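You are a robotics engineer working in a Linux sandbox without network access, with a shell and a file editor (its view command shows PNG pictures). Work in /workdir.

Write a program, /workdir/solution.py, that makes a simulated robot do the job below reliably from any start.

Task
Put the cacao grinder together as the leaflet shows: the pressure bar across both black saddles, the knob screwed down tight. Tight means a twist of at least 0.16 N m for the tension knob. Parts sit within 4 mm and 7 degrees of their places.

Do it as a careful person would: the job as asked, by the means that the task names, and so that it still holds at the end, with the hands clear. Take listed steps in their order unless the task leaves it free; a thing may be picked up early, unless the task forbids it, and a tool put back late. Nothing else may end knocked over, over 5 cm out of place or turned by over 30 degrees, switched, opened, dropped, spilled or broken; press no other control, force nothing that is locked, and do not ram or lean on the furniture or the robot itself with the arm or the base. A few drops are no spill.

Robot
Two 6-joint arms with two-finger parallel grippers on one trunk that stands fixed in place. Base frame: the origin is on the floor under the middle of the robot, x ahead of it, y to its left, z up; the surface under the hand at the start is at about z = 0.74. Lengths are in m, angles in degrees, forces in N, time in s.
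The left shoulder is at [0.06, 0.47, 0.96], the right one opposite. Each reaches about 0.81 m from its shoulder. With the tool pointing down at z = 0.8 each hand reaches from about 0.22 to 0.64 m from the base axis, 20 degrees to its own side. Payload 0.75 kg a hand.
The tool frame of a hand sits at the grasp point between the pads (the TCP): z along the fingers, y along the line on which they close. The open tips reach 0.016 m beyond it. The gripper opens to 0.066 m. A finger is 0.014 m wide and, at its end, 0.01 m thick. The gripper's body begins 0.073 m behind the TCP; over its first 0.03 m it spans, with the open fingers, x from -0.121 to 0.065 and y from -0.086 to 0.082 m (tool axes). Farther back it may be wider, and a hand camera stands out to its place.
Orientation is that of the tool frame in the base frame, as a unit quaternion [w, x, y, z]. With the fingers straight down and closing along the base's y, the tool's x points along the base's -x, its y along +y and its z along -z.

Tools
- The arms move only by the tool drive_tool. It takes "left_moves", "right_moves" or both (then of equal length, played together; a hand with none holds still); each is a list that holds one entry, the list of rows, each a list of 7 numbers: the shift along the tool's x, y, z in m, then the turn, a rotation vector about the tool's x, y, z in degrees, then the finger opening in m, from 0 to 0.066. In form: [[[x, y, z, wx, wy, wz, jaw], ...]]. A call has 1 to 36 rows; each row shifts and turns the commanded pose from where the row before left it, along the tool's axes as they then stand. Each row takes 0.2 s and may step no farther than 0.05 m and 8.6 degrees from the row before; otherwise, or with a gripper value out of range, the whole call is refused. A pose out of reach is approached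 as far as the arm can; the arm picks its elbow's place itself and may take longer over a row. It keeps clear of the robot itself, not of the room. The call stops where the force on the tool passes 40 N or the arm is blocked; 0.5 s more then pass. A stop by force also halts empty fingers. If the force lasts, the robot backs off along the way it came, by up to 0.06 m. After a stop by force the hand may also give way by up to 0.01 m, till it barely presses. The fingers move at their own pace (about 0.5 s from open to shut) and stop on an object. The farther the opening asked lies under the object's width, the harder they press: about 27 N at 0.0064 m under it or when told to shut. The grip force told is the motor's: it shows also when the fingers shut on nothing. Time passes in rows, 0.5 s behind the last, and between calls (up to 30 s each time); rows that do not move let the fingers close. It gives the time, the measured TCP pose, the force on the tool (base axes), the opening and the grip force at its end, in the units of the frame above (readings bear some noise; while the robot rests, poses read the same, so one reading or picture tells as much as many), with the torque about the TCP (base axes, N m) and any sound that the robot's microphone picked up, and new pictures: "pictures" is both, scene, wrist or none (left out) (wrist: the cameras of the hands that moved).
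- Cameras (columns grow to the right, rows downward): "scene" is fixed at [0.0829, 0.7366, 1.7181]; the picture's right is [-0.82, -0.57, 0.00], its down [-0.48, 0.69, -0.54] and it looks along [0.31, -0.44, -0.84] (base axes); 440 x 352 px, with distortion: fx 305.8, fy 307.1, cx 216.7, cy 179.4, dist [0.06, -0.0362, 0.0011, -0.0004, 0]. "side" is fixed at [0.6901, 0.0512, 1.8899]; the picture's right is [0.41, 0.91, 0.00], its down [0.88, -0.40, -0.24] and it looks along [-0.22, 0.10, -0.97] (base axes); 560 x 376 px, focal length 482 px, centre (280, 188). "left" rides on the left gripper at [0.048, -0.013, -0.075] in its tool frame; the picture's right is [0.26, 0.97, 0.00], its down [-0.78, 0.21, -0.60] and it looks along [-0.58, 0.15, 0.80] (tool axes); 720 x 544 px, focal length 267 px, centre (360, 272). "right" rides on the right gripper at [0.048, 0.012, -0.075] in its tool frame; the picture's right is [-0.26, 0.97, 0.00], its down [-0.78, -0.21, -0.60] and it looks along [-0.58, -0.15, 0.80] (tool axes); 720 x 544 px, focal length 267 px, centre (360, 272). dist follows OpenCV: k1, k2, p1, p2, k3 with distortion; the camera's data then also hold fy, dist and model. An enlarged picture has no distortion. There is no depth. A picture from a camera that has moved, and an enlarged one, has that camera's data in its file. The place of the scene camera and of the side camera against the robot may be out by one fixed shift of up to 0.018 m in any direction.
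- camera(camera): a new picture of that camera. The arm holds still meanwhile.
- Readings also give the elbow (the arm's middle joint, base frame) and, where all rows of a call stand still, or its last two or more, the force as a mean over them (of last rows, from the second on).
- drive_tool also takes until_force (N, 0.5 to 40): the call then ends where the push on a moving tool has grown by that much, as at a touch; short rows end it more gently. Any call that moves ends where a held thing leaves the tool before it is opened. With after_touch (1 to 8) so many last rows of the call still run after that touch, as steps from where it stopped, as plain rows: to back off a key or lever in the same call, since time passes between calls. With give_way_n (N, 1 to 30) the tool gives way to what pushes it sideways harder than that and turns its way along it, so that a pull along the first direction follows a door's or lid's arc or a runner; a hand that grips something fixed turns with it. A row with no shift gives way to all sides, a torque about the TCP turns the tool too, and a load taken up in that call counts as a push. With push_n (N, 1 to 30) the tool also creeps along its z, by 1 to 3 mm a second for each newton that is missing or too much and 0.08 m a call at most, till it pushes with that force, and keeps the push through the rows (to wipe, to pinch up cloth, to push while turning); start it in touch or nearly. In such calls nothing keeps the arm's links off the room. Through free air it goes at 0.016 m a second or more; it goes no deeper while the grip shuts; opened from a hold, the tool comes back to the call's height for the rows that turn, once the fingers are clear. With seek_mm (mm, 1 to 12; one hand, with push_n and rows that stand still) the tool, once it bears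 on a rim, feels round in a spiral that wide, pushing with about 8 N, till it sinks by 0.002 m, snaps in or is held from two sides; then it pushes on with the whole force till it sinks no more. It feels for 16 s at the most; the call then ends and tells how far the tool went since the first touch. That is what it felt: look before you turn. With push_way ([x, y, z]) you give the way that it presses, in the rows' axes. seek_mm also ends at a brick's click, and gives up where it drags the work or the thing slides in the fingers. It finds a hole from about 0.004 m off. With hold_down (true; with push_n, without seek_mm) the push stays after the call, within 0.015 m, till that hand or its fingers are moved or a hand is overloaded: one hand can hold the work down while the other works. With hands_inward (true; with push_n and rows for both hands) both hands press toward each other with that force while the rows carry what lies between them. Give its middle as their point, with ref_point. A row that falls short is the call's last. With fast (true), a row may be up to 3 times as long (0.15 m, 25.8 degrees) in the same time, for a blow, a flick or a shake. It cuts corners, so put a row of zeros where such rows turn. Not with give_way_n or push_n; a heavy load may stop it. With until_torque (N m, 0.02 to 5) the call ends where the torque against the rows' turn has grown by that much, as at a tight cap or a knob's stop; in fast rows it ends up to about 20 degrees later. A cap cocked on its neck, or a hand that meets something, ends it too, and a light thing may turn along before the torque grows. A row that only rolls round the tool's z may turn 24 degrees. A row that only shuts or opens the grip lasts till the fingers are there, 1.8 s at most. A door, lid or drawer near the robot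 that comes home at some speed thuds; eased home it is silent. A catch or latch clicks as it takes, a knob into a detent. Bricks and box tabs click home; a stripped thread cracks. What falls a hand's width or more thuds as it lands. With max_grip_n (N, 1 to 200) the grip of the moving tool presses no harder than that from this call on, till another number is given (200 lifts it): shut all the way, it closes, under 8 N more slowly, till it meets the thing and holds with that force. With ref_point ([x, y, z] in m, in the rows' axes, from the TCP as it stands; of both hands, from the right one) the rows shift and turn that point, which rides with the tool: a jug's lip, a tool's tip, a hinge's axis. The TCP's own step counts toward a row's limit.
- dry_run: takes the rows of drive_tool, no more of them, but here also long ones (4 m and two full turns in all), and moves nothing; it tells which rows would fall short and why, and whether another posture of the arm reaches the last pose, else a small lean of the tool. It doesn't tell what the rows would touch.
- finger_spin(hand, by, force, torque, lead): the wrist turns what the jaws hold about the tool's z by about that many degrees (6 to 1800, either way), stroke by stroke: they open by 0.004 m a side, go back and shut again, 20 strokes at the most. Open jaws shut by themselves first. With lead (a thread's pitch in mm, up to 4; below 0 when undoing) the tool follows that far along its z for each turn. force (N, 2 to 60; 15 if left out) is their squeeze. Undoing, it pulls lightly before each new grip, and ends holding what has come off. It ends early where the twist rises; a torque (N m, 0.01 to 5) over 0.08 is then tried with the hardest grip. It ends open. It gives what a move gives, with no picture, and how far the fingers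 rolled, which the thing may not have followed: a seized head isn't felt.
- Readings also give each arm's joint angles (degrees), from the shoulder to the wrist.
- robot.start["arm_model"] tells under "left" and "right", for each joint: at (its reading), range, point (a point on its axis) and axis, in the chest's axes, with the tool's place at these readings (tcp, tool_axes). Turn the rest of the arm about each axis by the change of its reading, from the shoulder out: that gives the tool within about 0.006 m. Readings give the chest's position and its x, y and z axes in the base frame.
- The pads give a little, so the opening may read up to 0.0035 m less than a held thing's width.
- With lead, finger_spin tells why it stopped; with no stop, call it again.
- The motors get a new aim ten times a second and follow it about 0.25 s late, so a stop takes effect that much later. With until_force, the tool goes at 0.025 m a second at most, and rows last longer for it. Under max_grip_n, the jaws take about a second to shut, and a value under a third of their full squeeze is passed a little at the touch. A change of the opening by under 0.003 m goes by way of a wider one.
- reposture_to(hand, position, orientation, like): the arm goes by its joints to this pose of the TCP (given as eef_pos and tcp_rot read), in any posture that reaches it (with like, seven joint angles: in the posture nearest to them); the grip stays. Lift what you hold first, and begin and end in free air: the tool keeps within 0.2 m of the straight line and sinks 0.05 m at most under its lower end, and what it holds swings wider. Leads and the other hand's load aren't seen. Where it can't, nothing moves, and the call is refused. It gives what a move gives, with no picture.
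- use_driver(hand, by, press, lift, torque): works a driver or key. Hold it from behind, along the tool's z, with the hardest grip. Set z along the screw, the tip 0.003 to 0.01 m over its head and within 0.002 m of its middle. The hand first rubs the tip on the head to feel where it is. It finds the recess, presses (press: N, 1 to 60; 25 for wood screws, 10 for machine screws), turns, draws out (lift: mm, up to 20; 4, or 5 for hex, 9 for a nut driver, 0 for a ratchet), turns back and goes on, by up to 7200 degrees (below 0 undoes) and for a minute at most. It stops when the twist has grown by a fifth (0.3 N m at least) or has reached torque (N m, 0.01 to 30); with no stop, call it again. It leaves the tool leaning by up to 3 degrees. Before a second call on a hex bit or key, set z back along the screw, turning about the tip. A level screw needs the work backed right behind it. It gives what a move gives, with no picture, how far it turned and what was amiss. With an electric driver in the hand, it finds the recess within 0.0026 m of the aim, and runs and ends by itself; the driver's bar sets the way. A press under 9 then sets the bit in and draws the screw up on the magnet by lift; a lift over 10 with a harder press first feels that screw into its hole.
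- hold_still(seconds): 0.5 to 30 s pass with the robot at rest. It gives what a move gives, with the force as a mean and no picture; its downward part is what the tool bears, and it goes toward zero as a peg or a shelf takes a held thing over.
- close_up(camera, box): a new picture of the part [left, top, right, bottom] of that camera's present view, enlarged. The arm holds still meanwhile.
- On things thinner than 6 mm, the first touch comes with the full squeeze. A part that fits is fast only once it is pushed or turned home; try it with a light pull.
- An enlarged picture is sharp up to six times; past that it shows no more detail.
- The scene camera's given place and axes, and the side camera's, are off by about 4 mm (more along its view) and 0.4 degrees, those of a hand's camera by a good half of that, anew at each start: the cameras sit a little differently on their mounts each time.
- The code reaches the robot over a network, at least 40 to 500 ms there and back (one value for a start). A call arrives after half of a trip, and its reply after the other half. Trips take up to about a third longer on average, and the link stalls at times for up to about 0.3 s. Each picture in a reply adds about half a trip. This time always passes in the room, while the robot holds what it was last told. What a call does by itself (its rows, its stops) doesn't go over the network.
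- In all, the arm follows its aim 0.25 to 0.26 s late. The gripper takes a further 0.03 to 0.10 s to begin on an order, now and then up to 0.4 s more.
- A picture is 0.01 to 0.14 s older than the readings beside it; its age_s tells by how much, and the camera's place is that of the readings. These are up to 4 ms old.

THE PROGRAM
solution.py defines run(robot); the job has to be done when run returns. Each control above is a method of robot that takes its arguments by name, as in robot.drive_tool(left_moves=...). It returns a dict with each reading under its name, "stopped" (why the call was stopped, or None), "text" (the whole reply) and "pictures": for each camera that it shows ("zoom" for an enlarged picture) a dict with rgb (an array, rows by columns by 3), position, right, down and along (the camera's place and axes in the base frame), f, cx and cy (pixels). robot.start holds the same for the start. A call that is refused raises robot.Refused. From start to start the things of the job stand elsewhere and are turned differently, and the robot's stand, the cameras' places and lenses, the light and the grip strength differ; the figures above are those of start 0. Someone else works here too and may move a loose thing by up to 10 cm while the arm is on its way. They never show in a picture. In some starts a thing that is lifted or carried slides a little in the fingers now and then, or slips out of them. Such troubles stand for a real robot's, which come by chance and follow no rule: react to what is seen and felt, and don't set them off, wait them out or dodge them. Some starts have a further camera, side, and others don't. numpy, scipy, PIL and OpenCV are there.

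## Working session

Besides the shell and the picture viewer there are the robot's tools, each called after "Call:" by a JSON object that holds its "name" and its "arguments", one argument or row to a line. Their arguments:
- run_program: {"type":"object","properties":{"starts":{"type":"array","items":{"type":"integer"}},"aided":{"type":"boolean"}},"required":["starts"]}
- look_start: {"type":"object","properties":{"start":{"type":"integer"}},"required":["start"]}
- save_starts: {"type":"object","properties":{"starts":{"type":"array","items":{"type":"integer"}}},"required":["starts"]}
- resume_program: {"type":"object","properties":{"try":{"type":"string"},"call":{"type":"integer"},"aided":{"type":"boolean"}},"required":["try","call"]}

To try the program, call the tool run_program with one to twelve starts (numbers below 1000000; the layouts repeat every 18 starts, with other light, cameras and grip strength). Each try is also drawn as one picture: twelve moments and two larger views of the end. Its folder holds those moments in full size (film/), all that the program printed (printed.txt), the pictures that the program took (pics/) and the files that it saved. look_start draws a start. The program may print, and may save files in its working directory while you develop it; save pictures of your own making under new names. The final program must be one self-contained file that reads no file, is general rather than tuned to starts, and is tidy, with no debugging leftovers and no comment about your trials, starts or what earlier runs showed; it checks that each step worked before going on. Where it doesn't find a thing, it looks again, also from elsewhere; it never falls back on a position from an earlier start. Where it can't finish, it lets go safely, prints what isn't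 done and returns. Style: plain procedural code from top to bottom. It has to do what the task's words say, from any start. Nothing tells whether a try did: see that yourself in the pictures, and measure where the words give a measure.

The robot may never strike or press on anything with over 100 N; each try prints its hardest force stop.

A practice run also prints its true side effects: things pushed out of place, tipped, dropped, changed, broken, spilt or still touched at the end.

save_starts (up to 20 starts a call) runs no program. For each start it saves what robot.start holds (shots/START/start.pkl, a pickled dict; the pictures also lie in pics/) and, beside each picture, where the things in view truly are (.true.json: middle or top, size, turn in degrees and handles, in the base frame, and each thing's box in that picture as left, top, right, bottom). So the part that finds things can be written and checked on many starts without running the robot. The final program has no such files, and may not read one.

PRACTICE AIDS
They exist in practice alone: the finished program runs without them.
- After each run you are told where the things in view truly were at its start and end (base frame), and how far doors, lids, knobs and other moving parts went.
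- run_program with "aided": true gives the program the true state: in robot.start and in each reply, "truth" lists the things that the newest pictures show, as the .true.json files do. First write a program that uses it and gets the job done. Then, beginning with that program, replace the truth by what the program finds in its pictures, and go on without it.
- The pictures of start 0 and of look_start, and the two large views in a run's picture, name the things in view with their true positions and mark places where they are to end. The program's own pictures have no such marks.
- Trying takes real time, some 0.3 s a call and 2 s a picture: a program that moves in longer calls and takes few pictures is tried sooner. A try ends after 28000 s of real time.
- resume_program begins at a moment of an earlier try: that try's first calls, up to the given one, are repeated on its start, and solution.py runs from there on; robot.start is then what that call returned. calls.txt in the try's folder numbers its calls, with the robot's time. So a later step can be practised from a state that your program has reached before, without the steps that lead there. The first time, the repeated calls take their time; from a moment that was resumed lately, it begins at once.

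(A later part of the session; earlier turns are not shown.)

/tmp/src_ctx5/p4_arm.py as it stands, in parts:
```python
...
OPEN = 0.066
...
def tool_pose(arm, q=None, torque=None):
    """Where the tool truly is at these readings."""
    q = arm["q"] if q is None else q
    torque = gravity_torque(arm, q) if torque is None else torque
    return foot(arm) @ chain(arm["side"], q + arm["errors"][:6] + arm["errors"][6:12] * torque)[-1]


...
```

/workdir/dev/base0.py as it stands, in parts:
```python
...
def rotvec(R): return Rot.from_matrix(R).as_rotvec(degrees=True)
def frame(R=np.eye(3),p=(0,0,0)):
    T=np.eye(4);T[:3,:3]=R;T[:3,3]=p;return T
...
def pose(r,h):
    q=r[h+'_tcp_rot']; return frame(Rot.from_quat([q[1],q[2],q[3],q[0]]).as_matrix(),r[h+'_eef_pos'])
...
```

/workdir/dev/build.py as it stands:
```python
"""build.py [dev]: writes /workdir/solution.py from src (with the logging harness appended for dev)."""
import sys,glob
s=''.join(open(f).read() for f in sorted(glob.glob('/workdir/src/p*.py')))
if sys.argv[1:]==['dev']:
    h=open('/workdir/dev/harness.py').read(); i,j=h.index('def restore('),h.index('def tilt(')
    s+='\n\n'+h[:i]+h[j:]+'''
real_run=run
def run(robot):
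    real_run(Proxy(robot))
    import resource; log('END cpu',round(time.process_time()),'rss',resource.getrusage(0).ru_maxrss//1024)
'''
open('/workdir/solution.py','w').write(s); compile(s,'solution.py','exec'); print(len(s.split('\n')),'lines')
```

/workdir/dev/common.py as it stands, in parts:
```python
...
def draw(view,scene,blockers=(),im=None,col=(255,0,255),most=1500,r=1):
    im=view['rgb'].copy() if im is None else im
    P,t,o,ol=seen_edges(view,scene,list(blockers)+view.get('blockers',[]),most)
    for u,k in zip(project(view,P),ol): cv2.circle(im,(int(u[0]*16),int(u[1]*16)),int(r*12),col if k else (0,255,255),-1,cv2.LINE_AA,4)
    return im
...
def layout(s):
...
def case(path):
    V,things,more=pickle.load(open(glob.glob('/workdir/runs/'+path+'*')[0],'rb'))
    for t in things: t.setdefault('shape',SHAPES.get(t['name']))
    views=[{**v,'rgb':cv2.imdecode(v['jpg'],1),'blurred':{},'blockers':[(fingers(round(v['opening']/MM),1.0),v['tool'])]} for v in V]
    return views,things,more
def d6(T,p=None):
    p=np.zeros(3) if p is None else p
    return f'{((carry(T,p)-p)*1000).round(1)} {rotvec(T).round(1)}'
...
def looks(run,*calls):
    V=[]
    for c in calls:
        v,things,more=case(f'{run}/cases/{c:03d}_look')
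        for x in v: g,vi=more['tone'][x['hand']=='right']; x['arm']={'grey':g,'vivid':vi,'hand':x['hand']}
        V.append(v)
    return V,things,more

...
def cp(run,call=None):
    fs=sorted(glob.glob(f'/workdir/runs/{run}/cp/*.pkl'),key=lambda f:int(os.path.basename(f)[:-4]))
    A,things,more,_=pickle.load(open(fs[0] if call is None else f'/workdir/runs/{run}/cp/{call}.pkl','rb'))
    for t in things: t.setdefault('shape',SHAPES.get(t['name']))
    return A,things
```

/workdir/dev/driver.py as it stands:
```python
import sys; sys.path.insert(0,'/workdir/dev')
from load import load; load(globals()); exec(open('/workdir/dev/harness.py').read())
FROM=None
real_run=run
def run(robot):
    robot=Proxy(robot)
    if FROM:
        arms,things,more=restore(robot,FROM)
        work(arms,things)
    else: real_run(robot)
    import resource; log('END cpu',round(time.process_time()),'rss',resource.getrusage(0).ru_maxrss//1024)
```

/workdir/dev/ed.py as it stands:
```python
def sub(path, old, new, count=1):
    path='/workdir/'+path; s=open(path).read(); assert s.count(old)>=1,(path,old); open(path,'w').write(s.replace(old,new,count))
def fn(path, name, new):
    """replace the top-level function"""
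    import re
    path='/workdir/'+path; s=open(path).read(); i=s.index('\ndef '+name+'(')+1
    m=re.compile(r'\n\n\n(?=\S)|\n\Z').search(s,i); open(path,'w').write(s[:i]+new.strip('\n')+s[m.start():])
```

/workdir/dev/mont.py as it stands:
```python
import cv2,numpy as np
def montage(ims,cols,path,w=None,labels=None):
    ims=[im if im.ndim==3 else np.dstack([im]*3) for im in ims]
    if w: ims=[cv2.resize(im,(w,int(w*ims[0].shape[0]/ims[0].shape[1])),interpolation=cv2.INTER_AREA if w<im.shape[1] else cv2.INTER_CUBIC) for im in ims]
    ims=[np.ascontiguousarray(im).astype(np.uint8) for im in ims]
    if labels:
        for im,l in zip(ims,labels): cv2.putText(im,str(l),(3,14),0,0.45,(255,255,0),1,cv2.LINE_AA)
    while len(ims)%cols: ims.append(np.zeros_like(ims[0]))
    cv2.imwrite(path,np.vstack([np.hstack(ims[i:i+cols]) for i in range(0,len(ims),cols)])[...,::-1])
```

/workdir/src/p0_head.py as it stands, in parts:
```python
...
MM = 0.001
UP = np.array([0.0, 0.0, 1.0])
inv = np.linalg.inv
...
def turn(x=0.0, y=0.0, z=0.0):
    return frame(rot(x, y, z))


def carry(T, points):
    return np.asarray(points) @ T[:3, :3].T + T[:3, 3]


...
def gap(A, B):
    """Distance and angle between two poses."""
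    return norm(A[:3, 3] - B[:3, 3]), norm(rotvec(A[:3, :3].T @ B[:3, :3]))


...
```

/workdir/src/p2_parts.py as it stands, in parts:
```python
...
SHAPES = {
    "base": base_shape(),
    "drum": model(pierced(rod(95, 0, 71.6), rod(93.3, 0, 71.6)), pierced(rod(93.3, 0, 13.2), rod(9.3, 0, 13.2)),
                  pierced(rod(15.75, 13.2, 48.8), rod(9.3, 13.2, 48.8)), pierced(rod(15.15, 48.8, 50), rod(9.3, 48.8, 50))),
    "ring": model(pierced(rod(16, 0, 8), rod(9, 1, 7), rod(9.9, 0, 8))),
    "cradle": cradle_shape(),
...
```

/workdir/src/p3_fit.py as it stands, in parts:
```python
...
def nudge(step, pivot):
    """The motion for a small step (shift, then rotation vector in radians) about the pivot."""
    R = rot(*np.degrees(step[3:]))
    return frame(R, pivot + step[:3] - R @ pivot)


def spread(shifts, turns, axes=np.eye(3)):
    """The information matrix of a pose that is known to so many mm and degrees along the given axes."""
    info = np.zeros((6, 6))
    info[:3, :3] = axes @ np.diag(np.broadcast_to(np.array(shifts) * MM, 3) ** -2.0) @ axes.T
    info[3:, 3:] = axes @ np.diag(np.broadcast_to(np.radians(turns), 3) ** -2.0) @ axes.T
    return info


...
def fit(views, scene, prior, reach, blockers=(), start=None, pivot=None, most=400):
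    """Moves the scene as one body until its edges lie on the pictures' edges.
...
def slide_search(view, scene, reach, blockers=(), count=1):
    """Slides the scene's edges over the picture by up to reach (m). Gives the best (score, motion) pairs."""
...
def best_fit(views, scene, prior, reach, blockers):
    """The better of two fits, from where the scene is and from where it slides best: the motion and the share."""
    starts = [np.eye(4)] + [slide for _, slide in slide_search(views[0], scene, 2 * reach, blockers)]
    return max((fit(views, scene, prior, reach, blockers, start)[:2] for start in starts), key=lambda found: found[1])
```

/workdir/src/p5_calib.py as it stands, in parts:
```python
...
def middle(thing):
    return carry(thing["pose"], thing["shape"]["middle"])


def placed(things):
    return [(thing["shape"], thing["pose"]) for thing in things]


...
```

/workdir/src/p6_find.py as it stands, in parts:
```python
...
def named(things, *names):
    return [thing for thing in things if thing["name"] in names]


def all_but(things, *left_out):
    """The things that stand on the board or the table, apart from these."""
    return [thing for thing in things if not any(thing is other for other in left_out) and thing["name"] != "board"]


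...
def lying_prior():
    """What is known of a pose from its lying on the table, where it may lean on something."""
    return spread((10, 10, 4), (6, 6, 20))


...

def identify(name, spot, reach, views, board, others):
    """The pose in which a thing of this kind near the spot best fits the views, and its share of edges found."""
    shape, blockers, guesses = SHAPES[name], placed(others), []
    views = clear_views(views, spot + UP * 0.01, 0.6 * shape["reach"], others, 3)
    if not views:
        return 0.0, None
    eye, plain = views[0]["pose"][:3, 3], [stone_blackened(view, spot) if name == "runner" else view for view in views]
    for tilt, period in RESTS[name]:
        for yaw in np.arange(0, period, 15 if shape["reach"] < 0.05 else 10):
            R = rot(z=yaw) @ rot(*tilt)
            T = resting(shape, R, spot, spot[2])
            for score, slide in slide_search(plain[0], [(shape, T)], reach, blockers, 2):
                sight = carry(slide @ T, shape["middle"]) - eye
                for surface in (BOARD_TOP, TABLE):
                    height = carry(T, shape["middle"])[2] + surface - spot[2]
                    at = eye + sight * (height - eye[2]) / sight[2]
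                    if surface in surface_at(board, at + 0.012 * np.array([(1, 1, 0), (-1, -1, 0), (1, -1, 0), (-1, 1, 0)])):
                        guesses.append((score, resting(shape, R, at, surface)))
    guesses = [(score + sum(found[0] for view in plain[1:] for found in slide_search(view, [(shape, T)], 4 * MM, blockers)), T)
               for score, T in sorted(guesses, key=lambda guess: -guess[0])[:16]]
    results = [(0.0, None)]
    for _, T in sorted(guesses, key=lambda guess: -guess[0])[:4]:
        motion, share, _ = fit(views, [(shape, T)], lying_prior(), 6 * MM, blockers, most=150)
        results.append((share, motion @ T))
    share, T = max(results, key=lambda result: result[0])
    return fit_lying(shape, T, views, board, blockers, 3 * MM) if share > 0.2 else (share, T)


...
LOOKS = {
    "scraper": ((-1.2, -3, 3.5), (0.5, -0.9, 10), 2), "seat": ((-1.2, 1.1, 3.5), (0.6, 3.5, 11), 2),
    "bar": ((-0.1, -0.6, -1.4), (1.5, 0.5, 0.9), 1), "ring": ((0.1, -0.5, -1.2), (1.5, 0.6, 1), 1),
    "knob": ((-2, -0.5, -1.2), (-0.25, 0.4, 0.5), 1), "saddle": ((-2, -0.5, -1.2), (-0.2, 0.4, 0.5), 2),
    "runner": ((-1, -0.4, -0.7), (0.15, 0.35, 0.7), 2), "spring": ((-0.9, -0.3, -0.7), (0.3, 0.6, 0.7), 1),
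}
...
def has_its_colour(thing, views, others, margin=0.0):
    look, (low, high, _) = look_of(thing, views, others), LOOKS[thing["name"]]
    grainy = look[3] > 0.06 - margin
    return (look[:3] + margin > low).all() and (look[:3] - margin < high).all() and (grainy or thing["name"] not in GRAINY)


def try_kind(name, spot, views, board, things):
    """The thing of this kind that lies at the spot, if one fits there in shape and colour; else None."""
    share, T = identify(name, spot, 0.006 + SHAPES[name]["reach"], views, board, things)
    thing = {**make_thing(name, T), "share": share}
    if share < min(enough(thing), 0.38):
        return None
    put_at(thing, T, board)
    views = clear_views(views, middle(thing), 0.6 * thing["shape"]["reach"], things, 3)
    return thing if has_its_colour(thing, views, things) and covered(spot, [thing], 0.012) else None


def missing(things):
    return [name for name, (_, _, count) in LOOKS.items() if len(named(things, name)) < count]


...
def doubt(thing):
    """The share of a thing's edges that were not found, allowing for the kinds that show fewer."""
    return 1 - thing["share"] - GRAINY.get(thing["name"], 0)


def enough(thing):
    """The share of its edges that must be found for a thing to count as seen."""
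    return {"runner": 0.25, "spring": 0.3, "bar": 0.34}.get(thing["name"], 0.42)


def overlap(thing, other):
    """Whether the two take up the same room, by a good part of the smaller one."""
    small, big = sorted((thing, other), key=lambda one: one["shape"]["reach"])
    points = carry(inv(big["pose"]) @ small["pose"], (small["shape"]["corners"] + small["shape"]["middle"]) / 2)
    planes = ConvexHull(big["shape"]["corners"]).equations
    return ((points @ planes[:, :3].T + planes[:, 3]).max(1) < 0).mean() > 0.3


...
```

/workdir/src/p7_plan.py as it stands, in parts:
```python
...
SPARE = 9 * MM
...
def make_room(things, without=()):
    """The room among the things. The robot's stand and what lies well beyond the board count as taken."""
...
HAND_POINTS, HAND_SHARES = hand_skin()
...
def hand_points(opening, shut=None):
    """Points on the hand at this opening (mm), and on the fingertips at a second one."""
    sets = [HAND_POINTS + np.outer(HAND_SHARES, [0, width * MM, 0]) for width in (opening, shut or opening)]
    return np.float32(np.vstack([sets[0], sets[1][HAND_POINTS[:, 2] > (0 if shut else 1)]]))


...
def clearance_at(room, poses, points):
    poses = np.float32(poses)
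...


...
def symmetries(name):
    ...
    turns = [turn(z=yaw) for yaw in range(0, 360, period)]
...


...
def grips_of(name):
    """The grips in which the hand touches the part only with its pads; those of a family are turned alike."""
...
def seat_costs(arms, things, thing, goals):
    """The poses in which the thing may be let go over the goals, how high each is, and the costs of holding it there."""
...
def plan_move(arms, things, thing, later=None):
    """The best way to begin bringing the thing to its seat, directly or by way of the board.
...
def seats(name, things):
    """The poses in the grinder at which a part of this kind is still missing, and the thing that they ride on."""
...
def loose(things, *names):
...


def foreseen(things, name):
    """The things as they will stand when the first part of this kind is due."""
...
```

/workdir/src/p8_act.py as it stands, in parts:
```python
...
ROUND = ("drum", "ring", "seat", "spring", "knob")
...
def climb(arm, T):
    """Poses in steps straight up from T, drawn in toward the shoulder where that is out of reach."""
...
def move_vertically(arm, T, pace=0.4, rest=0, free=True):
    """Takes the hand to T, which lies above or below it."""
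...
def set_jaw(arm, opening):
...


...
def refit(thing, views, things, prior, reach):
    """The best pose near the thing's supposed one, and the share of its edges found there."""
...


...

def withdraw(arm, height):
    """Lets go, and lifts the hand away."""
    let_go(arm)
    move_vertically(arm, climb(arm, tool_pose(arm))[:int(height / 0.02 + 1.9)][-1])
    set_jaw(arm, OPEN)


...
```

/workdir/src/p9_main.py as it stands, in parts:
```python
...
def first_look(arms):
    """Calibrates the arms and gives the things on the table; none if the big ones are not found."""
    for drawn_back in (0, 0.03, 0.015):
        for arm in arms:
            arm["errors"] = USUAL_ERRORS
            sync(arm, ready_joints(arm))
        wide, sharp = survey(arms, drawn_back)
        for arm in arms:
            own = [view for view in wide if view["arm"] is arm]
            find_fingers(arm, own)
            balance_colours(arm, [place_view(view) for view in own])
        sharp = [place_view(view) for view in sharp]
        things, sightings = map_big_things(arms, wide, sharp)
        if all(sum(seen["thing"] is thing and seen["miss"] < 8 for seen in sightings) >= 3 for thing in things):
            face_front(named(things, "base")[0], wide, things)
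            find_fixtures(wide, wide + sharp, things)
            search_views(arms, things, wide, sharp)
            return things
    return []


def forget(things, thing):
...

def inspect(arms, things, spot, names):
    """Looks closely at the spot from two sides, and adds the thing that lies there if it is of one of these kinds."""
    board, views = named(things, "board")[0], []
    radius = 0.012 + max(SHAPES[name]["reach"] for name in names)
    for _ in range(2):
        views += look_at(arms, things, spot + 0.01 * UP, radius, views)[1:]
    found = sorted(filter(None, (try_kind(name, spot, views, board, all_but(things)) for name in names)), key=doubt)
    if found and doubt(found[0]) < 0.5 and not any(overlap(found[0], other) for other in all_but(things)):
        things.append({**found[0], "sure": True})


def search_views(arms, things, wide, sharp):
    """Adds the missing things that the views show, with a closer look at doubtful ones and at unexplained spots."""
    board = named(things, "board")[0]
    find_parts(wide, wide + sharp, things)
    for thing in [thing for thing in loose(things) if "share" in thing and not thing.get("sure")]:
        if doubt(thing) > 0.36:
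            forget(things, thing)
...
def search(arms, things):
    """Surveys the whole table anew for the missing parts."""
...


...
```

```bash
cd /workdir && cat dev/harness.py; cat dev/ed.py; cat dev/brief.sh
```

```text
"""Dev harness: logging, checkpoints. exec'd into solution's globals after src."""
import pickle,os,time,sys
np.set_printoptions(precision=2,suppress=True,linewidth=200)
LOG=open('log.txt','w'); CALLS=[0]; NOW=[0.0]; PIC=[0]; LAST={}
def log(*a): print(f'[{CALLS[0]} {NOW[0]:.0f}]',*a,file=LOG,flush=True)
class Proxy:
    def __init__(s,r): s._r=r; s.start=r.start; s.Refused=r.Refused
    def __getattr__(s,n):
        f=getattr(s._r,n)
        def g(**k):
            CALLS[0]+=1; r=f(**k); NOW[0]=r.get('t',NOW[0])
            if r.get('truth'): LAST['truth']=r['truth']
            if r.get('stopped'): log('STOPPED',n,r['stopped'])
            t=r.get('text','')
            for line in t.split('\n'):
                if 'sound' in line or 'heard' in line or 'microphone' in line: log('SOUND',line)
            return r
        return g
def d6(T,p=None):
    p=np.zeros(3) if p is None else p
    return f'{((carry(T,p)-p)*1000).round(1)} {rotvec(T).round(1)}'
def overlay(tag,views,scenes,blockers=()):
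    for v in views:
        im=v['rgb'].copy()
        for scene,col in scenes:
            P,_,_,_=seen_edges(v,scene,list(blockers)+v.get('blockers',[]),500)
            for u in project(v,P): cv2.circle(im,(int(u[0]*16),int(u[1]*16)),12,col,-1,cv2.LINE_AA,4)
        os.makedirs('ov',exist_ok=True); PIC[0]+=1; cv2.imwrite(f'ov/{CALLS[0]:03d}_{PIC[0]}_{tag}.jpg',im[...,::-1],[1,88])
def wrap(name):
    def deco(f):
        real=globals()[name]; globals()[name]=lambda *a,**k:f(real,*a,**k)
    return deco
def strip(t): return {k:v for k,v in t.items() if k not in('top',) and (k!='shape' or t['name']=='leaflet')}
def dump_case(tag,views,things,**more):
    os.makedirs('cases',exist_ok=True)
    V=[{'jpg':cv2.imencode('.png',v['rgb'])[1],**{k:v[k] for k in('pose','f','centre','tool','opening','q','torque')},'hand':v['arm']['hand']} for v in views]
    pickle.dump((V,[strip(t) for t in things],more),open(f'cases/{CALLS[0]:03d}_{tag}.pkl','wb'))
@wrap('refit')
def _(real,thing,views,things,prior,reach):
    pose,share=real(thing,views,things,prior,reach)
    log('  refit',thing['name'],d6(pose@inv(thing['pose']),middle(thing)),round(share,2)); return pose,share
@wrap('fit_lying')
def _(real,*a):
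    r=real(*a); LAST['share']=r[0]; return r
@wrap('check_lying')
def _(real,thing,views,things):
    dump_case('lying_'+thing['name'],views,things,index=[t is thing for t in things].index(True))
    T=thing['pose']; r=real(thing,views,things)
    if r is not None: log('  lying',thing['name'],d6(r@inv(T),middle(thing)),'vs flat',d6(r@inv(thing['pose']),middle(thing)),round(LAST['share'],2))
    overlay('lying_'+thing['name'],views,[([(thing['shape'],T if r is None else r)],(255,0,255))],placed(all_but(things,thing))); return r
@wrap('check_hold')
def _(real,arm,views,things):
    h=arm['hold']; dump_case('hold_'+arm['held']['name'],views,things,hold=h,index=[t is arm['held'] for t in things].index(True))
    r=real(arm,views,things); log('  hold change (tool axes)',d6(arm['hold']@inv(h),PAD),r)
    overlay('hold_'+arm['held']['name'],views,[(placed([arm['held']]),(255,0,255))]); return r
@wrap('check_carrier')
def _(real,carrier,views,things):
    T=carrier['pose']; dump_case('carrier',views,things); r=real(carrier,views,things); log('  carrier',carrier['name'],d6(carrier['pose']@inv(T),T[:3,3]+0.15*UP*(carrier['name']=='base')),r)
    overlay('carrier',views,[(placed([carrier]+[t for t in things if t.get('seated') and t is not carrier]),(0,255,255))],placed(all_but(things))); return r
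@wrap('settle')
def _(real,arm,T,point,*a,**k):
    e=lambda:((carry(tool_pose(arm),point)-carry(T,point))*1000).round(1)
    e0,c=e(),CALLS[0]; r=real(arm,T,point,*a,**k); log('  settle',e0,'->',e(),rotvec(tool_pose(arm)@inv(T)).round(1),CALLS[0]-c); return r
@wrap('move_vertically')
def _(real,arm,T,*a,**k):
    r=real(arm,T,*a,**k); log('   vert z',round(T[2,3]*1000,1),((carry(tool_pose(arm),PAD)-carry(T,PAD))*1000).round(1),'F',arm['reply'][arm['hand']+'_wrist_force'],'w',round(arm['opening']*1000,1),'lag',(arm['aim']-arm['q']).round(1)); return r
@wrap('set_jaw')
def _(real,arm,o):
    r=real(arm,o); log('  jaw',round(o*1000,1),round(arm['opening']*1000,1),arm['reply'][arm['hand']+'_gripper_force']); return r
@wrap('grasp')
def _(real,arm):
    s=globals()['send']; W=[]
    def spy(*a,**k):
        r=s(*a,**k); W.append((round(arm['opening']*1000,1),arm['reply'][arm['hand']+'_gripper_force'])); return r
    globals()['send']=spy; real(arm); globals()['send']=s; log('  jaw 0 ',W)
@wrap('order')
def _(real,arm,aim):
    T=tool_pose(arm); real(arm,aim); d=(tool_pose(arm)-T)[:3,3]*1000
    if norm(d)>1: log('  order moved',d.round(1))
@wrap('travel')
def _(real,arm,things,T):
    r=real(arm,things,T); log('  travel',arm['hand'],r,d6(tool_pose(arm)@inv(T),T[:3,3]),'q',arm['q'].round()); return r
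@wrap('lower')
def _(real,arm,target,point,*a):
    r=real(arm,target,point,*a); log('  lower',(-offset(arm,above(arm,target,0),point)*[1e3,1e3,1e3,1,1,1]).round(1),'F',arm['reply'][arm['hand']+'_wrist_force']); LAST['lower']=target,point; return r
@wrap('feel_in')
def _(real,arm):
    r=real(arm); target,point=LAST['lower']; log('  felt',(-offset(arm,above(arm,target,0),point)*[1e3,1e3,1e3,1,1,1]).round(1),'w',round(arm['opening']*1000,1)); return r
def checkpoint(arms,things,**more):
    os.makedirs('cp',exist_ok=True)
    A=[{k:v for k,v in a.items() if k not in('robot','reply','held')} for a in arms]
    pickle.dump((A,[strip(t) for t in things],more,CALLS[0]),open(f'cp/{CALLS[0]}.pkl','wb')); log('CHECKPOINT',CALLS[0],more)
def restore(robot,path):
    A,things,more,CALLS[0]=pickle.load(open(path,'rb'))
    for t in things: t.setdefault('shape',SHAPES.get(t['name']))
    for a in A: a.update(robot=robot,held=None)
    return A,things,more
def preloaded(robot):
    s=int(os.getcwd().split('start')[-1]); E,P=pickle.load(open(f'/workdir/dev/cal/{s}.pkl','rb')); X=pickle.load(open(f'/workdir/dev/cal/pre{s}.pkl','rb'))
    arms=[make_arm(robot,h) for h in('left','right')]
    for a in arms: a.update(X[0][a['hand']]); sync(a,ready_joints(a))
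    things=X[1]
    for t in things: t.setdefault('shape',SHAPES.get(t['name']))
    return arms,things
def tilt(T): return round(np.degrees(np.arccos(min(1,-T[2,2]))))*(1 if T[2,0]>0 else -1)

def true_near(thing):
    L=[t for t in LAST.get('truth',[]) if t['name'].split()[-1]==thing['name']]
    return min(([round(c*1000) for c in t['centre']]+[t.get('tilt'),t.get('yaw')] for t in L),key=lambda c:norm(np.array(c[:3])/1000-middle(thing)),default=None)
@wrap('carry_out')
def _(real,p,arms,things):
    x=p['thing']; log('PLAN',x['name'],p['arm']['hand'],round(p['cost'],1),'final' if p['final'] else 'relay','tilt',tilt(p['from']@p['grip']),tilt(p['to']@p['grip']),'w',round(p['width']*1000),'from',(middle(x)*1000).round(),'to',(carry(p['to'],x['shape']['middle'])*1000).round(),'cpu',round(time.process_time()))
    r=real(p,arms,things); log('DONE' if r is None else 'TROUBLE',x['name'],r or '','seated' if x.get('seated') else '',true_near(x) or ''); return r
@wrap('pick_up')
def _(real,p,things):
    r=real(p,things); log(' pick',r); return r
@wrap('bring_over')
def _(real,p,things):
    r=real(p,things); log(' over',r); return r
@wrap('lay_down')
def _(real,*a):
    log('LAY DOWN'); return real(*a)
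@wrap('is_seated')
def _(real,arms,things,x,goal,views):
    r=real(arms,things,x,goal,views); v=LAST['view']; log(' is_seated',r); dump_case('seated_'+x['name'],[v],things,index=[t is x for t in things].index(True)); overlay('seated_'+x['name'],[v],[(placed([x]),(255,0,255))],placed(all_but(things,x))); return r
@wrap('enlarged')
def _(real,*a):
    T=tool_pose(a[0]); LAST['view']=real(*a); d=(tool_pose(a[0])-T)[:3,3]*1000
    if norm(d)>0.6: log('  crept',d.round(1))
    return LAST['view']
@wrap('look_at')
def _(real,arms,things,point,radius,earlier=()):
    r=real(arms,things,point,radius,earlier); log('  look_at',(point*1000).round(),round(radius*1000),len(r))
    if r: dump_case('look',r,things,point=point,radius=radius,tone=[(a['grey'],a['vivid']) for a in arms])
    return r
@wrap('inspect')
def _(real,arms,things,spot,names):
    n=len(things); real(arms,things,spot,names); log('INSPECT',(spot*1000).round(),names,'->',[(t['name'],(middle(t)*1000).round(),round(t['share'],2)) for t in things[n:]])
@wrap('find_parts')
def _(real,wide,views,things):
    n=len(things); real(wide,views,things); log('FOUND',[f"{t['name'][:4]} {(middle(t)[:2]*1000).round().astype(int)} {t.get('share',0):.2f}" for t in things[n:]],'missing',missing(things))
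@wrap('find_big_again')
def _(real,arms,things,thing):
    T=thing['pose']; r=real(arms,things,thing); log('BIG AGAIN',thing['name'],r,d6(thing['pose']@inv(T),T[:3,3])); return r
@wrap('pull_base')
def _(real,arms,things,tool,way):
    log('PULL',way*1000,tilt(tool)); f=globals()['follow']
    def spy(arm,path,pace=1,*a,**k):
        r=f(arm,path,pace,*a,**k)
        if pace==0.1: log('  pulled',r,d6(tool_pose(arm)@inv(tool),tool[:3,3]),arm['reply']['left_wrist_force'])
        return r
    globals()['follow']=spy; real(arms,things,tool,way); globals()['follow']=f
@wrap('survey')
def _(real,arms,*a):
    w,s=real(arms,*a); os.makedirs('cases',exist_ok=True)
    pickle.dump(([{'jpg':cv2.imencode('.jpg',v['rgb'],[1,97])[1],**{k:v[k] for k in('f','centre','opening','q','torque')},'hand':v['arm']['hand']} for v in w+s],{a['hand']:a['eye'] for a in arms}),open(f'cases/{CALLS[0]:03d}_survey.pkl','wb')); log('SURVEY'); return w,s


@wrap('stroke')
def _(real,arm,shaft,tool,start,end,*a,**k):
    r=real(arm,shaft,tool,start,end,*a,**k); log('  stroke',round(start),round(end),r,'T',arm['reply'][arm['hand']+'_torque'],'F',arm['reply'][arm['hand']+'_wrist_force'],'q6',round(arm['q'][5]),'at',(carry(inv(shaft)@tool_pose(arm),[0,0,0.008])*1000).round(1),'tilt',tilt(tool)); return r
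@wrap('turn_knob')
def _(real,arm,shaft,tool,span,idle):
    log(' knob truly',true_near({'name':'knob','shape':SHAPES['knob'],'pose':tool})); r=real(arm,shaft,tool,span,idle); log(' tight',r,idle); return r
@wrap('screw_down')
def _(real,arms,arm,knob,things):
    r=real(arms,arm,knob,things); log('SCREW',r,d6(inv(named(things,'base')[0]['pose'])@knob['pose'])); return r
@wrap('start_thread')
def _(real,*a):
    r=real(*a); log(' THREAD',r); return r
@wrap('is_home')
def _(real,p,things,point):
    r=real(p,things,point); log(' home' if r else ' NOT HOME',round(astray(p['arm'],p['to'],point)*1000,1)); return r
@wrap('square_cradle')
def _(real,p,arms,things):
    y=lambda:round((rotvec(named(things,'base')[0]['pose']@inv(named(things,'cradle')[0]['pose']))[2]+90)%180-90,1)
    y0,c=y(),CALLS[0]; real(p,arms,things); log('SQUARE',y0,'->',y(),CALLS[0]-c)
@wrap('find_fixtures')
def _(real,w,v,things):
    real(w,v,things); log('FIXTURES',[(t['name'],(middle(t)*1000).round()) for t in named(things,'holder','rest')])

@wrap('board_end')
def _(real,*a):
    r=real(*a); log('board end',round(r*1000)); return r
@wrap('map_big_things')
def _(real,arms,*a):
    things,S=real(arms,*a); log('BIG',[(t['name'],(t['pose'][:2,3]*1000).round(),sum(s['thing'] is t and s['miss']<8 for s in S),sum(s['thing'] is t for s in S)) for t in things]); return things,S
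def traced(name):
    @wrap(name)
    def _(real,*a):
        try: return real(*a)
        except Exception:
            import traceback; log('EXCEPTION',traceback.format_exc()); raise
traced('work')
@wrap('fit_part')
def _(real,arms,things,name):
    checkpoint(arms,things,step=len(STEPS)-len(open_steps(things))); r=real(arms,things,name)
    if not r: log('GAVE UP',name)
    return r
@wrap('make_way')
def _(real,arms,things):
    checkpoint(arms,things,step=-1); return real(arms,things)

MOVES=open('moves.pkl','wb')
@wrap('send')
def _(real,arm,aims,pace=1.0,rest=0,**k):
    before=arm['q']; r=real(arm,aims,pace,rest,**k)
    if len(aims) and r:
        import inspect as I; pickle.dump(dict(call=CALLS[0],hand=arm['hand'],before=before,q=arm['q'],aim=arm['aim'],prev=aims[-2] if len(aims)>1 else None,way=arm['way'],load=arm['load'],pace=pace,torque=gravity_torque(arm,arm['q']),bare=gravity_torque({**arm,'load':0.0},arm['q']),lead=lead(arm,arm['q'],arm['way']),stack=[f.function for f in I.stack(0)[1:9] if f.function not in('_','<lambda>')]),MOVES); MOVES.flush()
    return r

@wrap('plan_drag')
def _(real,arms,things,x):
    r=real(arms,things,x); log('DRAG PLAN',x['name'],(middle(x)*1000).round(),r and (r[0]['hand'],tilt(r[1]),(carry(inv(x['pose'])@r[1],PAD)*1000).round(),(r[2][[4,8],:2,3]*1000).round().tolist())); return r
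@wrap('drag')
def _(real,arms,things,x):
    checkpoint(arms,things,step=len(STEPS)-len(open_steps(things))); f=globals()['follow']
    def spy(arm,path,*a,**k):
        r=f(arm,path,*a,**k)
        if a[:1]==(0.1,): log('  dragged',r,d6(tool_pose(arm)@inv(tool_pose(arm,path[-1])),carry(tool_pose(arm),PAD)),arm['reply'][arm['hand']+'_wrist_force'])
        return r
    globals()['follow']=spy
    try: r=real(arms,things,x)
    finally: globals()['follow']=f
    log('DRAGGED',r,(middle(x)*1000).round(),true_near(x)); return r
def sub(path, old, new, count=1):
    path='/workdir/'+path; s=open(path).read(); assert s.count(old)>=1,(path,old); open(path,'w').write(s.replace(old,new,count))
def fn(path, name, new):
    """replace the top-level function"""
    import re
    path='/workdir/'+path; s=open(path).read(); i=s.index('\ndef '+name+'(')+1
    m=re.compile(r'\n\n\n(?=\S)|\n\Z').search(s,i); open(path,'w').write(s[:i]+new.strip('\n')+s[m.start():])
#!/bin/bash
# usage: brief.sh RUN ; only the noteworthy lines
for d in $(ls -d /workdir/runs/$1*); do echo "== $d done=$(grep -c 'DONE.*seated' $d/log.txt) relays=$(grep -c 'PLAN.*relay' $d/log.txt) felt=$(grep -c felt $d/log.txt)"; grep -v "torque grew" $d/log.txt | grep -E -A0 "TROUBLE|DRAG|SQUARE|GAVE|EXCEPTION|Error|STOPPED|SOUND|END|SCREW|THREAD F|NOT HOME|LAY DOWN|BIG AGAIN|PULL|INSPECT|missing \['|DONE [a-z]+  +(\[|$)" | grep -v "^--" | cut -c1-${2:-150}; done
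```

```bash
cd /workdir && cp -r src bak/src_ctx13 && cat > /tmp/e1.py <<'EOF'
import sys; sys.path.insert(0,'/workdir/dev')
from ed import *
sub('src/p6_find.py','''    guesses = [(score + sum(found[0] for view in plain[1:] for found in slide_search(view, [(shape, T)], 4 * MM, blockers)), T)
               for score, T in sorted(guesses, key=lambda guess: -guess[0])[:16]]
    results = [(0.0, None)]
    for _, T in sorted(guesses, key=lambda guess: -guess[0])[:4]:
        motion, share, _ = fit(views, [(shape, T)], lying_prior(), 6 * MM, blockers, most=150)
        results.append((share, motion @ T))
    share, T = max(results, key=lambda result: result[0])
    return fit_lying''','''    share, T = best_guess(shape, guesses, plain[1:], views, blockers)
    return fit_lying''')
sub('src/p6_find.py','''def identify(name''','''def best_guess(shape, guesses, witnesses, views, blockers):
    """Of poses that were scored in one view, the one that further views bear out best: its share and its fitted pose."""
    guesses = [(score + sum(found[0] for view in witnesses for found in slide_search(view, [(shape, T)], 4 * MM, blockers)), T)
               for score, T in sorted(guesses, key=lambda guess: -guess[0])[:16]]
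    results = [(0.0, None)]
    for _, T in sorted(guesses, key=lambda guess: -guess[0])[:4]:
        motion, share, _ = fit(views, [(shape, T)], lying_prior(), 6 * MM, blockers, most=150)
        results.append((share, motion @ T))
    return max(results, key=lambda result: result[0])


def identify(name''')
EOF
python /tmp/e1.py; ls runs/045_start68/cases | sed -n '/^8[01-3]/p' | tr '\n' ' '
cat > dev/t19.py <<'EOF'
from common import *
V,things,more=looks('045_start68',817,823)
v0,th0,m0=case('045_start68/cases/823_seated_bar')
views=[v[1] for v in V]
bar=named(things,'bar')[0]; goal=bar['pose']; print(middle(bar))
def perched(thing,goal,views,things):
    shape, blockers, guesses = thing["shape"], placed(all_but(things, thing)), []
    centre=carry(goal,shape['middle'])
    for height, yaw, tilt in itertools.product(np.arange(0, 0.05, 0.008), range(0, 1 if thing['name'] in ROUND else 180, 12), (0,)):
        T = nudge(np.r_[0,0,height,0,0,np.radians(yaw)],centre) @ goal
        guesses += [(score, slide @ T) for score, slide in slide_search(views[0], [(shape, T)], 0.012, blockers)]
    share,T=best_guess(shape,guesses,views[1:],views,blockers)
    print(share,d6(T@inv(goal),centre))
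    for r in (6,3):
        motion,share=best_fit(views,[(shape,T)],spread(5,10),r*MM,blockers); T=motion@T
        print(share,d6(T@inv(goal),centre))
    return T
t=time.time(); T=perched(bar,goal,views,things); print(time.time()-t)
T2=perched(bar,goal,views[::-1],things)
for v in views:
    print(best_fit([v],[(bar['shape'],T)],spread(2,3),3*MM,placed(all_but(things,bar)))[1])
cv2.imwrite('/tmp/a.png',np.hstack([draw(v,[(bar['shape'],T)],most=300,r=1.3) for v in views])[...,::-1])
EOF
cd dev && python t19.py
```

```text
817_look.pkl 823_look.pkl 823_seated_bar.pkl 829_look.pkl 837_look.pkl [0.503 0.269 0.914]
0.6814562691862228 [-1.  -1.9  8. ] [ 9.3 -3.7 31.9]
0.674946212096512 [-1.  -1.9  8.1] [ 9.7 -4.5 31.9]
0.676628785146094 [-1.  -1.9  8.1] [ 9.7 -4.5 31.9]
2.6038544178009033
0.6832342426431276 [-1.  -1.9  8.1] [ 9.3 -3.8 31.9]
0.6751445641789329 [-1.  -1.9  8.1] [ 9.7 -4.5 31.9]
0.6765855815131254 [-1.  -1.9  8.1] [ 9.7 -4.5 31.9]
0.6858185507552413
0.6801466412484731
```

```bash
cd /workdir && cat > /tmp/e2.py <<'EOF'
import sys; sys.path.insert(0,'/workdir/dev')
from ed import *
fn('src/p9_main.py','is_seated','''
def perched(thing, views, things):
    """The pose in which the views best show the part caught somewhere above its place, and its share of edges found."""
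    shape, blockers, guesses = thing["shape"], placed(all_but(things, thing)), []
    for height, yaw in itertools.product(np.arange(0, 0.05, 0.008), range(0, 1 if thing["name"] in ROUND else 180, 12)):
        T = nudge(np.r_[0, 0, height, 0, 0, np.radians(yaw)], middle(thing)) @ thing["pose"]
        guesses += [(score, slide @ T) for score, slide in slide_search(views[0], [(shape, T)], 0.012, blockers)]
    share, T = best_guess(shape, guesses, views[1:], views, blockers)
    if T is None:
        return thing["pose"], share
    motion, share = best_fit(views, [(shape, T)], spread(5, 10), 3 * MM, blockers)
    return motion @ T, share


def is_seated(arms, things, thing, goal, views):
    """Looks whether the part sits at the goal, from other sides too if these views don't show it there.

    If it is seen near the goal but out of place, that pose is kept. Gives None if it isn't seen at all."""
    before, thing["pose"], earlier = thing["pose"], goal, []
    needed = {"ring": 0.72, "runner": 0.42}.get(thing["name"], 0.46)
    for last in (False, False, False, True):
        views = earlier if last else views or look_at(arms, things, middle(thing), thing["shape"]["reach"] + 0.01, earlier)[1:]
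        if not views:
            continue
        pose, share = perched(thing, views, things) if last else refit(thing, views, things, spread(2, 3), 3 * MM)
        coloured = thing["name"] not in LOOKS or has_its_colour({**thing, "pose": pose}, views, all_but(things, thing), 0.6)
        if coloured and share > needed:
            if thing["name"] in ROUND + ("runner",):
                pose = pose @ turn(z=rotvec(inv(pose) @ goal)[2])
            distance, angle = gap(pose @ frame(p=thing["shape"]["middle"]), goal @ frame(p=thing["shape"]["middle"]))
            seated = distance < 4 * MM and angle < 7
            thing["pose"] = goal if seated and thing["name"] not in ("cradle", "runner") else pose
            return seated
        views, earlier = [], views + earlier
    thing["pose"] = before
    return None
''')
fn('src/p9_main.py','inspect','''
def inspect(arms, things, spot, names):
    """Looks closely at the spot from two sides, and adds the thing that lies there if it is of one of these kinds.

    Close views may disagree a little on where it is, so it is enough if each of them alone shows it clearly."""
    board, views = named(things, "board")[0], []
    radius = 0.012 + max(SHAPES[name]["reach"] for name in names)
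    for _ in range(2):
        views += look_at(arms, things, spot + 0.01 * UP, radius, views)[1:]
    found = list(filter(None, (try_kind(name, spot, views, board, all_but(things), 0.28) for name in names)))
    for thing in found:
        alone = np.mean([refit(thing, [view], things, spread(2, 3), 3 * MM)[1] for view in views])
        thing["share"] = max(thing["share"], alone - 0.15)
    found.sort(key=doubt)
    if found and doubt(found[0]) < 0.5 and not any(overlap(found[0], other) for other in all_but(things)):
        things.append({**found[0], "sure": True})
''')
sub('src/p6_find.py','def try_kind(name, spot, views, board, things):','def try_kind(name, spot, views, board, things, least=0.38):')
sub('src/p6_find.py','if share < min(enough(thing), 0.38):','if share < min(enough(thing), least):')
sub('src/p9_main.py','''            search_views(arms, things, wide, sharp)
            return things
''','''            search_views(arms, things, wide, sharp)
            if missing(things):
                search(arms, things)
            return things
''')
fn('src/p8_act.py','let_go','''
def let_go(arm, spare=SPARE):
    arm["held"] = None
    set_jaw(arm, arm["width"] + spare)
    if arm["load"] > 0.3:
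        arm["habit"] = arm["unladen habit"]
    arm["load"] = 0.0
''')
fn('src/p8_act.py','withdraw','''
def withdraw(arm, things, height):
    """Lets go, with the fingers as far apart as there is room for, and lifts the hand away."""
    room, spares = make_room(things), np.array([27, 18]) * MM
    fingers_at = [hand_points(round(min(arm["width"] + spare, OPEN) / MM))[HAND_SHARES != 0] for spare in spares]
    let_go(arm, max(spares[[clearance_at(room, [tool_pose(arm)], points)[0] >= 3 for points in fingers_at]], default=SPARE))
    move_vertically(arm, climb(arm, tool_pose(arm))[:int(height / 0.02 + 1.9)][-1])
    set_jaw(arm, OPEN)
''')
import re
for p in ('src/p8_act.py','src/p9_main.py'):
    s=open('/workdir/'+p).read(); s=re.sub(r'(?<!def )withdraw\(arm, (?!things)','withdraw(arm, things, ',s); open('/workdir/'+p,'w').write(s)
EOF
python /tmp/e2.py; grep -n "withdraw(" src/*.py dev/harness.py dev/driver.py
cat > dev/t19.py <<'EOF'
from common import *
V,things,more=looks('045_start68',817,823)
views=[v[1] for v in V]
bar=named(things,'bar')[0]; goal=bar['pose']
A,_=cp('045_start68')
for a in A: a['load']=0.0
look_at=lambda *a:[]
import common
common.look_at=lambda *a:[]
print(is_seated(A,things,bar,goal,views), d6(bar['pose']@inv(goal),middle(bar)))
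p=plan_move(A,things,bar); print(p['cost'],p['final'],p['arm']['hand'],p['width'])
# wide release
for name in ('drum','ring','cradle','runner','saddle','scraper','bar','seat','spring','knob'):
  for s in (0,3,8):
    arms,T=layout(s); L=foreseen(T,name); part=loose(L,name)[0]; p=plan_move(arms,L,part)
    if not p.get('final'): 
        tg,dr,c,tw=seat_costs(arms,L,part,seats(name,L)[0]); t,k,kind=np.unravel_index((c+grips_of(name)['cost']).argmin(),c.shape)
        p={'to':tg[t]@symmetries(name)[tw[t,k,kind]],'grip':grips_of(name)['pose'][kind],'width':grips_of(name)['width'][kind]}
    part['pose']=p['to']; room=make_room(L)
    print(name,s,round(p['width']*1000),[clearance_at(room,[p['to']@p['grip']],hand_points(round(min(p['width']+sp*MM,OPEN)/MM))[HAND_SHARES!=0])[0] for sp in (9,18,27)])
EOF
cd dev && python t19.py
```

```text
src/p8_act.py:466:def withdraw(arm, things, height):
src/p8_act.py:492:    withdraw(arm, things, HOVER)
src/p8_act.py:513:        withdraw(arm, things, HOVER)
src/p8_act.py:641:        withdraw(arm, things, 0.02)
src/p8_act.py:661:    withdraw(arm, things, HOVER)
src/p9_main.py:193:        withdraw(arm, things, max(HOVER, plan["lift"] + 0.012))
src/p9_main.py:197:        withdraw(arm, things, HOVER)
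False [-0.  -3.6  7.5] [ 9.7 -4.5 31.9]
2.7778217805551475 True left 0.022
drum 0 32 [np.int64(3), np.int64(2), np.int64(1)]
drum 3 32 [np.int64(3), np.int64(8), np.int64(12)]
drum 8 32 [np.int64(2), np.int64(2), np.int64(1)]
ring 0 32 [np.int64(3), np.int64(5), np.int64(12)]
ring 3 32 [np.int64(3), np.int64(8), np.int64(12)]
ring 8 32 [np.int64(3), np.int64(8), np.int64(12)]
cradle 0 46 [np.int64(3), np.int64(3), np.int64(3)]
cradle 3 46 [np.int64(3), np.int64(8), np.int64(8)]
cradle 8 46 [np.int64(3), np.int64(3), np.int64(3)]
runner 0 52 [np.int64(3), np.int64(5), np.int64(5)]
runner 3 52 [np.int64(3), np.int64(5), np.int64(5)]
runner 8 52 [np.int64(3), np.int64(5), np.int64(5)]
saddle 0 16 [np.int64(3), np.int64(8), np.int64(8)]
saddle 3 16 [np.int64(3), np.int64(8), np.int64(8)]
saddle 8 16 [np.int64(3), np.int64(8), np.int64(12)]
scraper 0 42 [np.int64(3), np.int64(3), np.int64(0)]
scraper 3 42 [np.int64(3), np.int64(8), np.int64(8)]
scraper 8 42 [np.int64(3), np.int64(2), np.int64(0)]
bar 0 22 [np.int64(3), np.int64(8), np.int64(8)]
bar 3 22 [np.int64(3), np.int64(5), np.int64(5)]
bar 8 22 [np.int64(3), np.int64(8), np.int64(8)]
seat 0 26 [np.int64(3), np.int64(3), np.int64(3)]
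seat 3 26 [np.int64(3), np.int64(3), np.int64(2)]
seat 8 26 [np.int64(3), np.int64(3), np.int64(3)]
spring 0 18 [np.int64(3), np.int64(5), np.int64(8)]
spring 3 18 [np.int64(3), np.int64(5), np.int64(8)]
spring 8 18 [np.int64(3), np.int64(3), np.int64(8)]
knob 0 37 [np.int64(2), np.int64(5), np.int64(8)]
knob 3 37 [np.int64(2), np.int64(5), np.int64(8)]
knob 8 37 [np.int64(2), np.int64(5), np.int64(12)]
```

```bash
cd /workdir && cat > dev/t20.py <<'EOF'
from common import *
import common
for calls in ((161,167),(173,179),(938,944)):
    V,things,more=looks('045_start57',*calls); it=iter(V)
    common.look_at=lambda *a:next(it)
    n=len(things); inspect([],things,more['point']-0.01*UP,['seat']); print([(t['name'],middle(t),t['share']) for t in things[n:]])
for c in (874,880,885,891,898,903,908,913,919,924,944,982):
    fs=sorted(int(os.path.basename(f)[:3]) for f in glob.glob('/workdir/runs/045_start68/cases/*_look.pkl')); calls=[f for f in fs if f<=c][-2:]
    V,things,more=looks('045_start68',*calls); it=iter(V)
    common.look_at=lambda *a:next(it)
    n=len(things); inspect([],things,more['point']-0.01*UP,['bar']); print(c,[(t['name'],middle(t),t['share']) for t in things[n:]])
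EOF
cd dev && python t20.py; cd ..; for d in runs/0[34]*_start*; do s=${d##*start}; if [ -f $d/log.txt ]; then echo "$((s%18)) $(basename $d) $(grep -c 'DONE.*seated' $d/log.txt) $(grep -c 'SCREW None' $d/log.txt)"; fi; done | sort -n | awk '{a[$1]=a[$1]" "substr($2,1,3)":"$3($4?"*":"")} END{for(k in a)print k,a[k]}' | sort -n
```

```text
[('seat', array([0.615, 0.174, 0.753]), np.float64(0.744208191225424))]
[('seat', array([0.616, 0.174, 0.762]), np.float64(0.6829821802355153))]
[('seat', array([0.616, 0.174, 0.753]), np.float64(0.7073517848331986))]
874 []
880 []
885 []
891 []
898 []
903 []
908 []
913 []
919 []
924 []
944 []
982 []
0  031:0 032:0 033:0 035:14* 040:14*
1  036:12 037:12 038:13 040:14*
2  030:0 037:14*
3  037:13* 045:12
4  035:14*
5  036:14* 045:14*
6  031:0 035:14*
7  036:0 037:15* 038:12 039:14* 045:14*
8  034:0* 038:14*
9  035:0 036:14*
10  037:1 038:13 040:14* 045:14*
11  034:0* 038:14*
12  039:14*
13  039:14*
14  040:7 040:8 044:0 045:9
15  039:14*
16  039:14*
17  035:0 036:14*
```

```bash
cd /workdir && python dev/build.py dev && python -c "import ast;ast.parse(open('solution.py').read())"
```

```text
2919 lines
```

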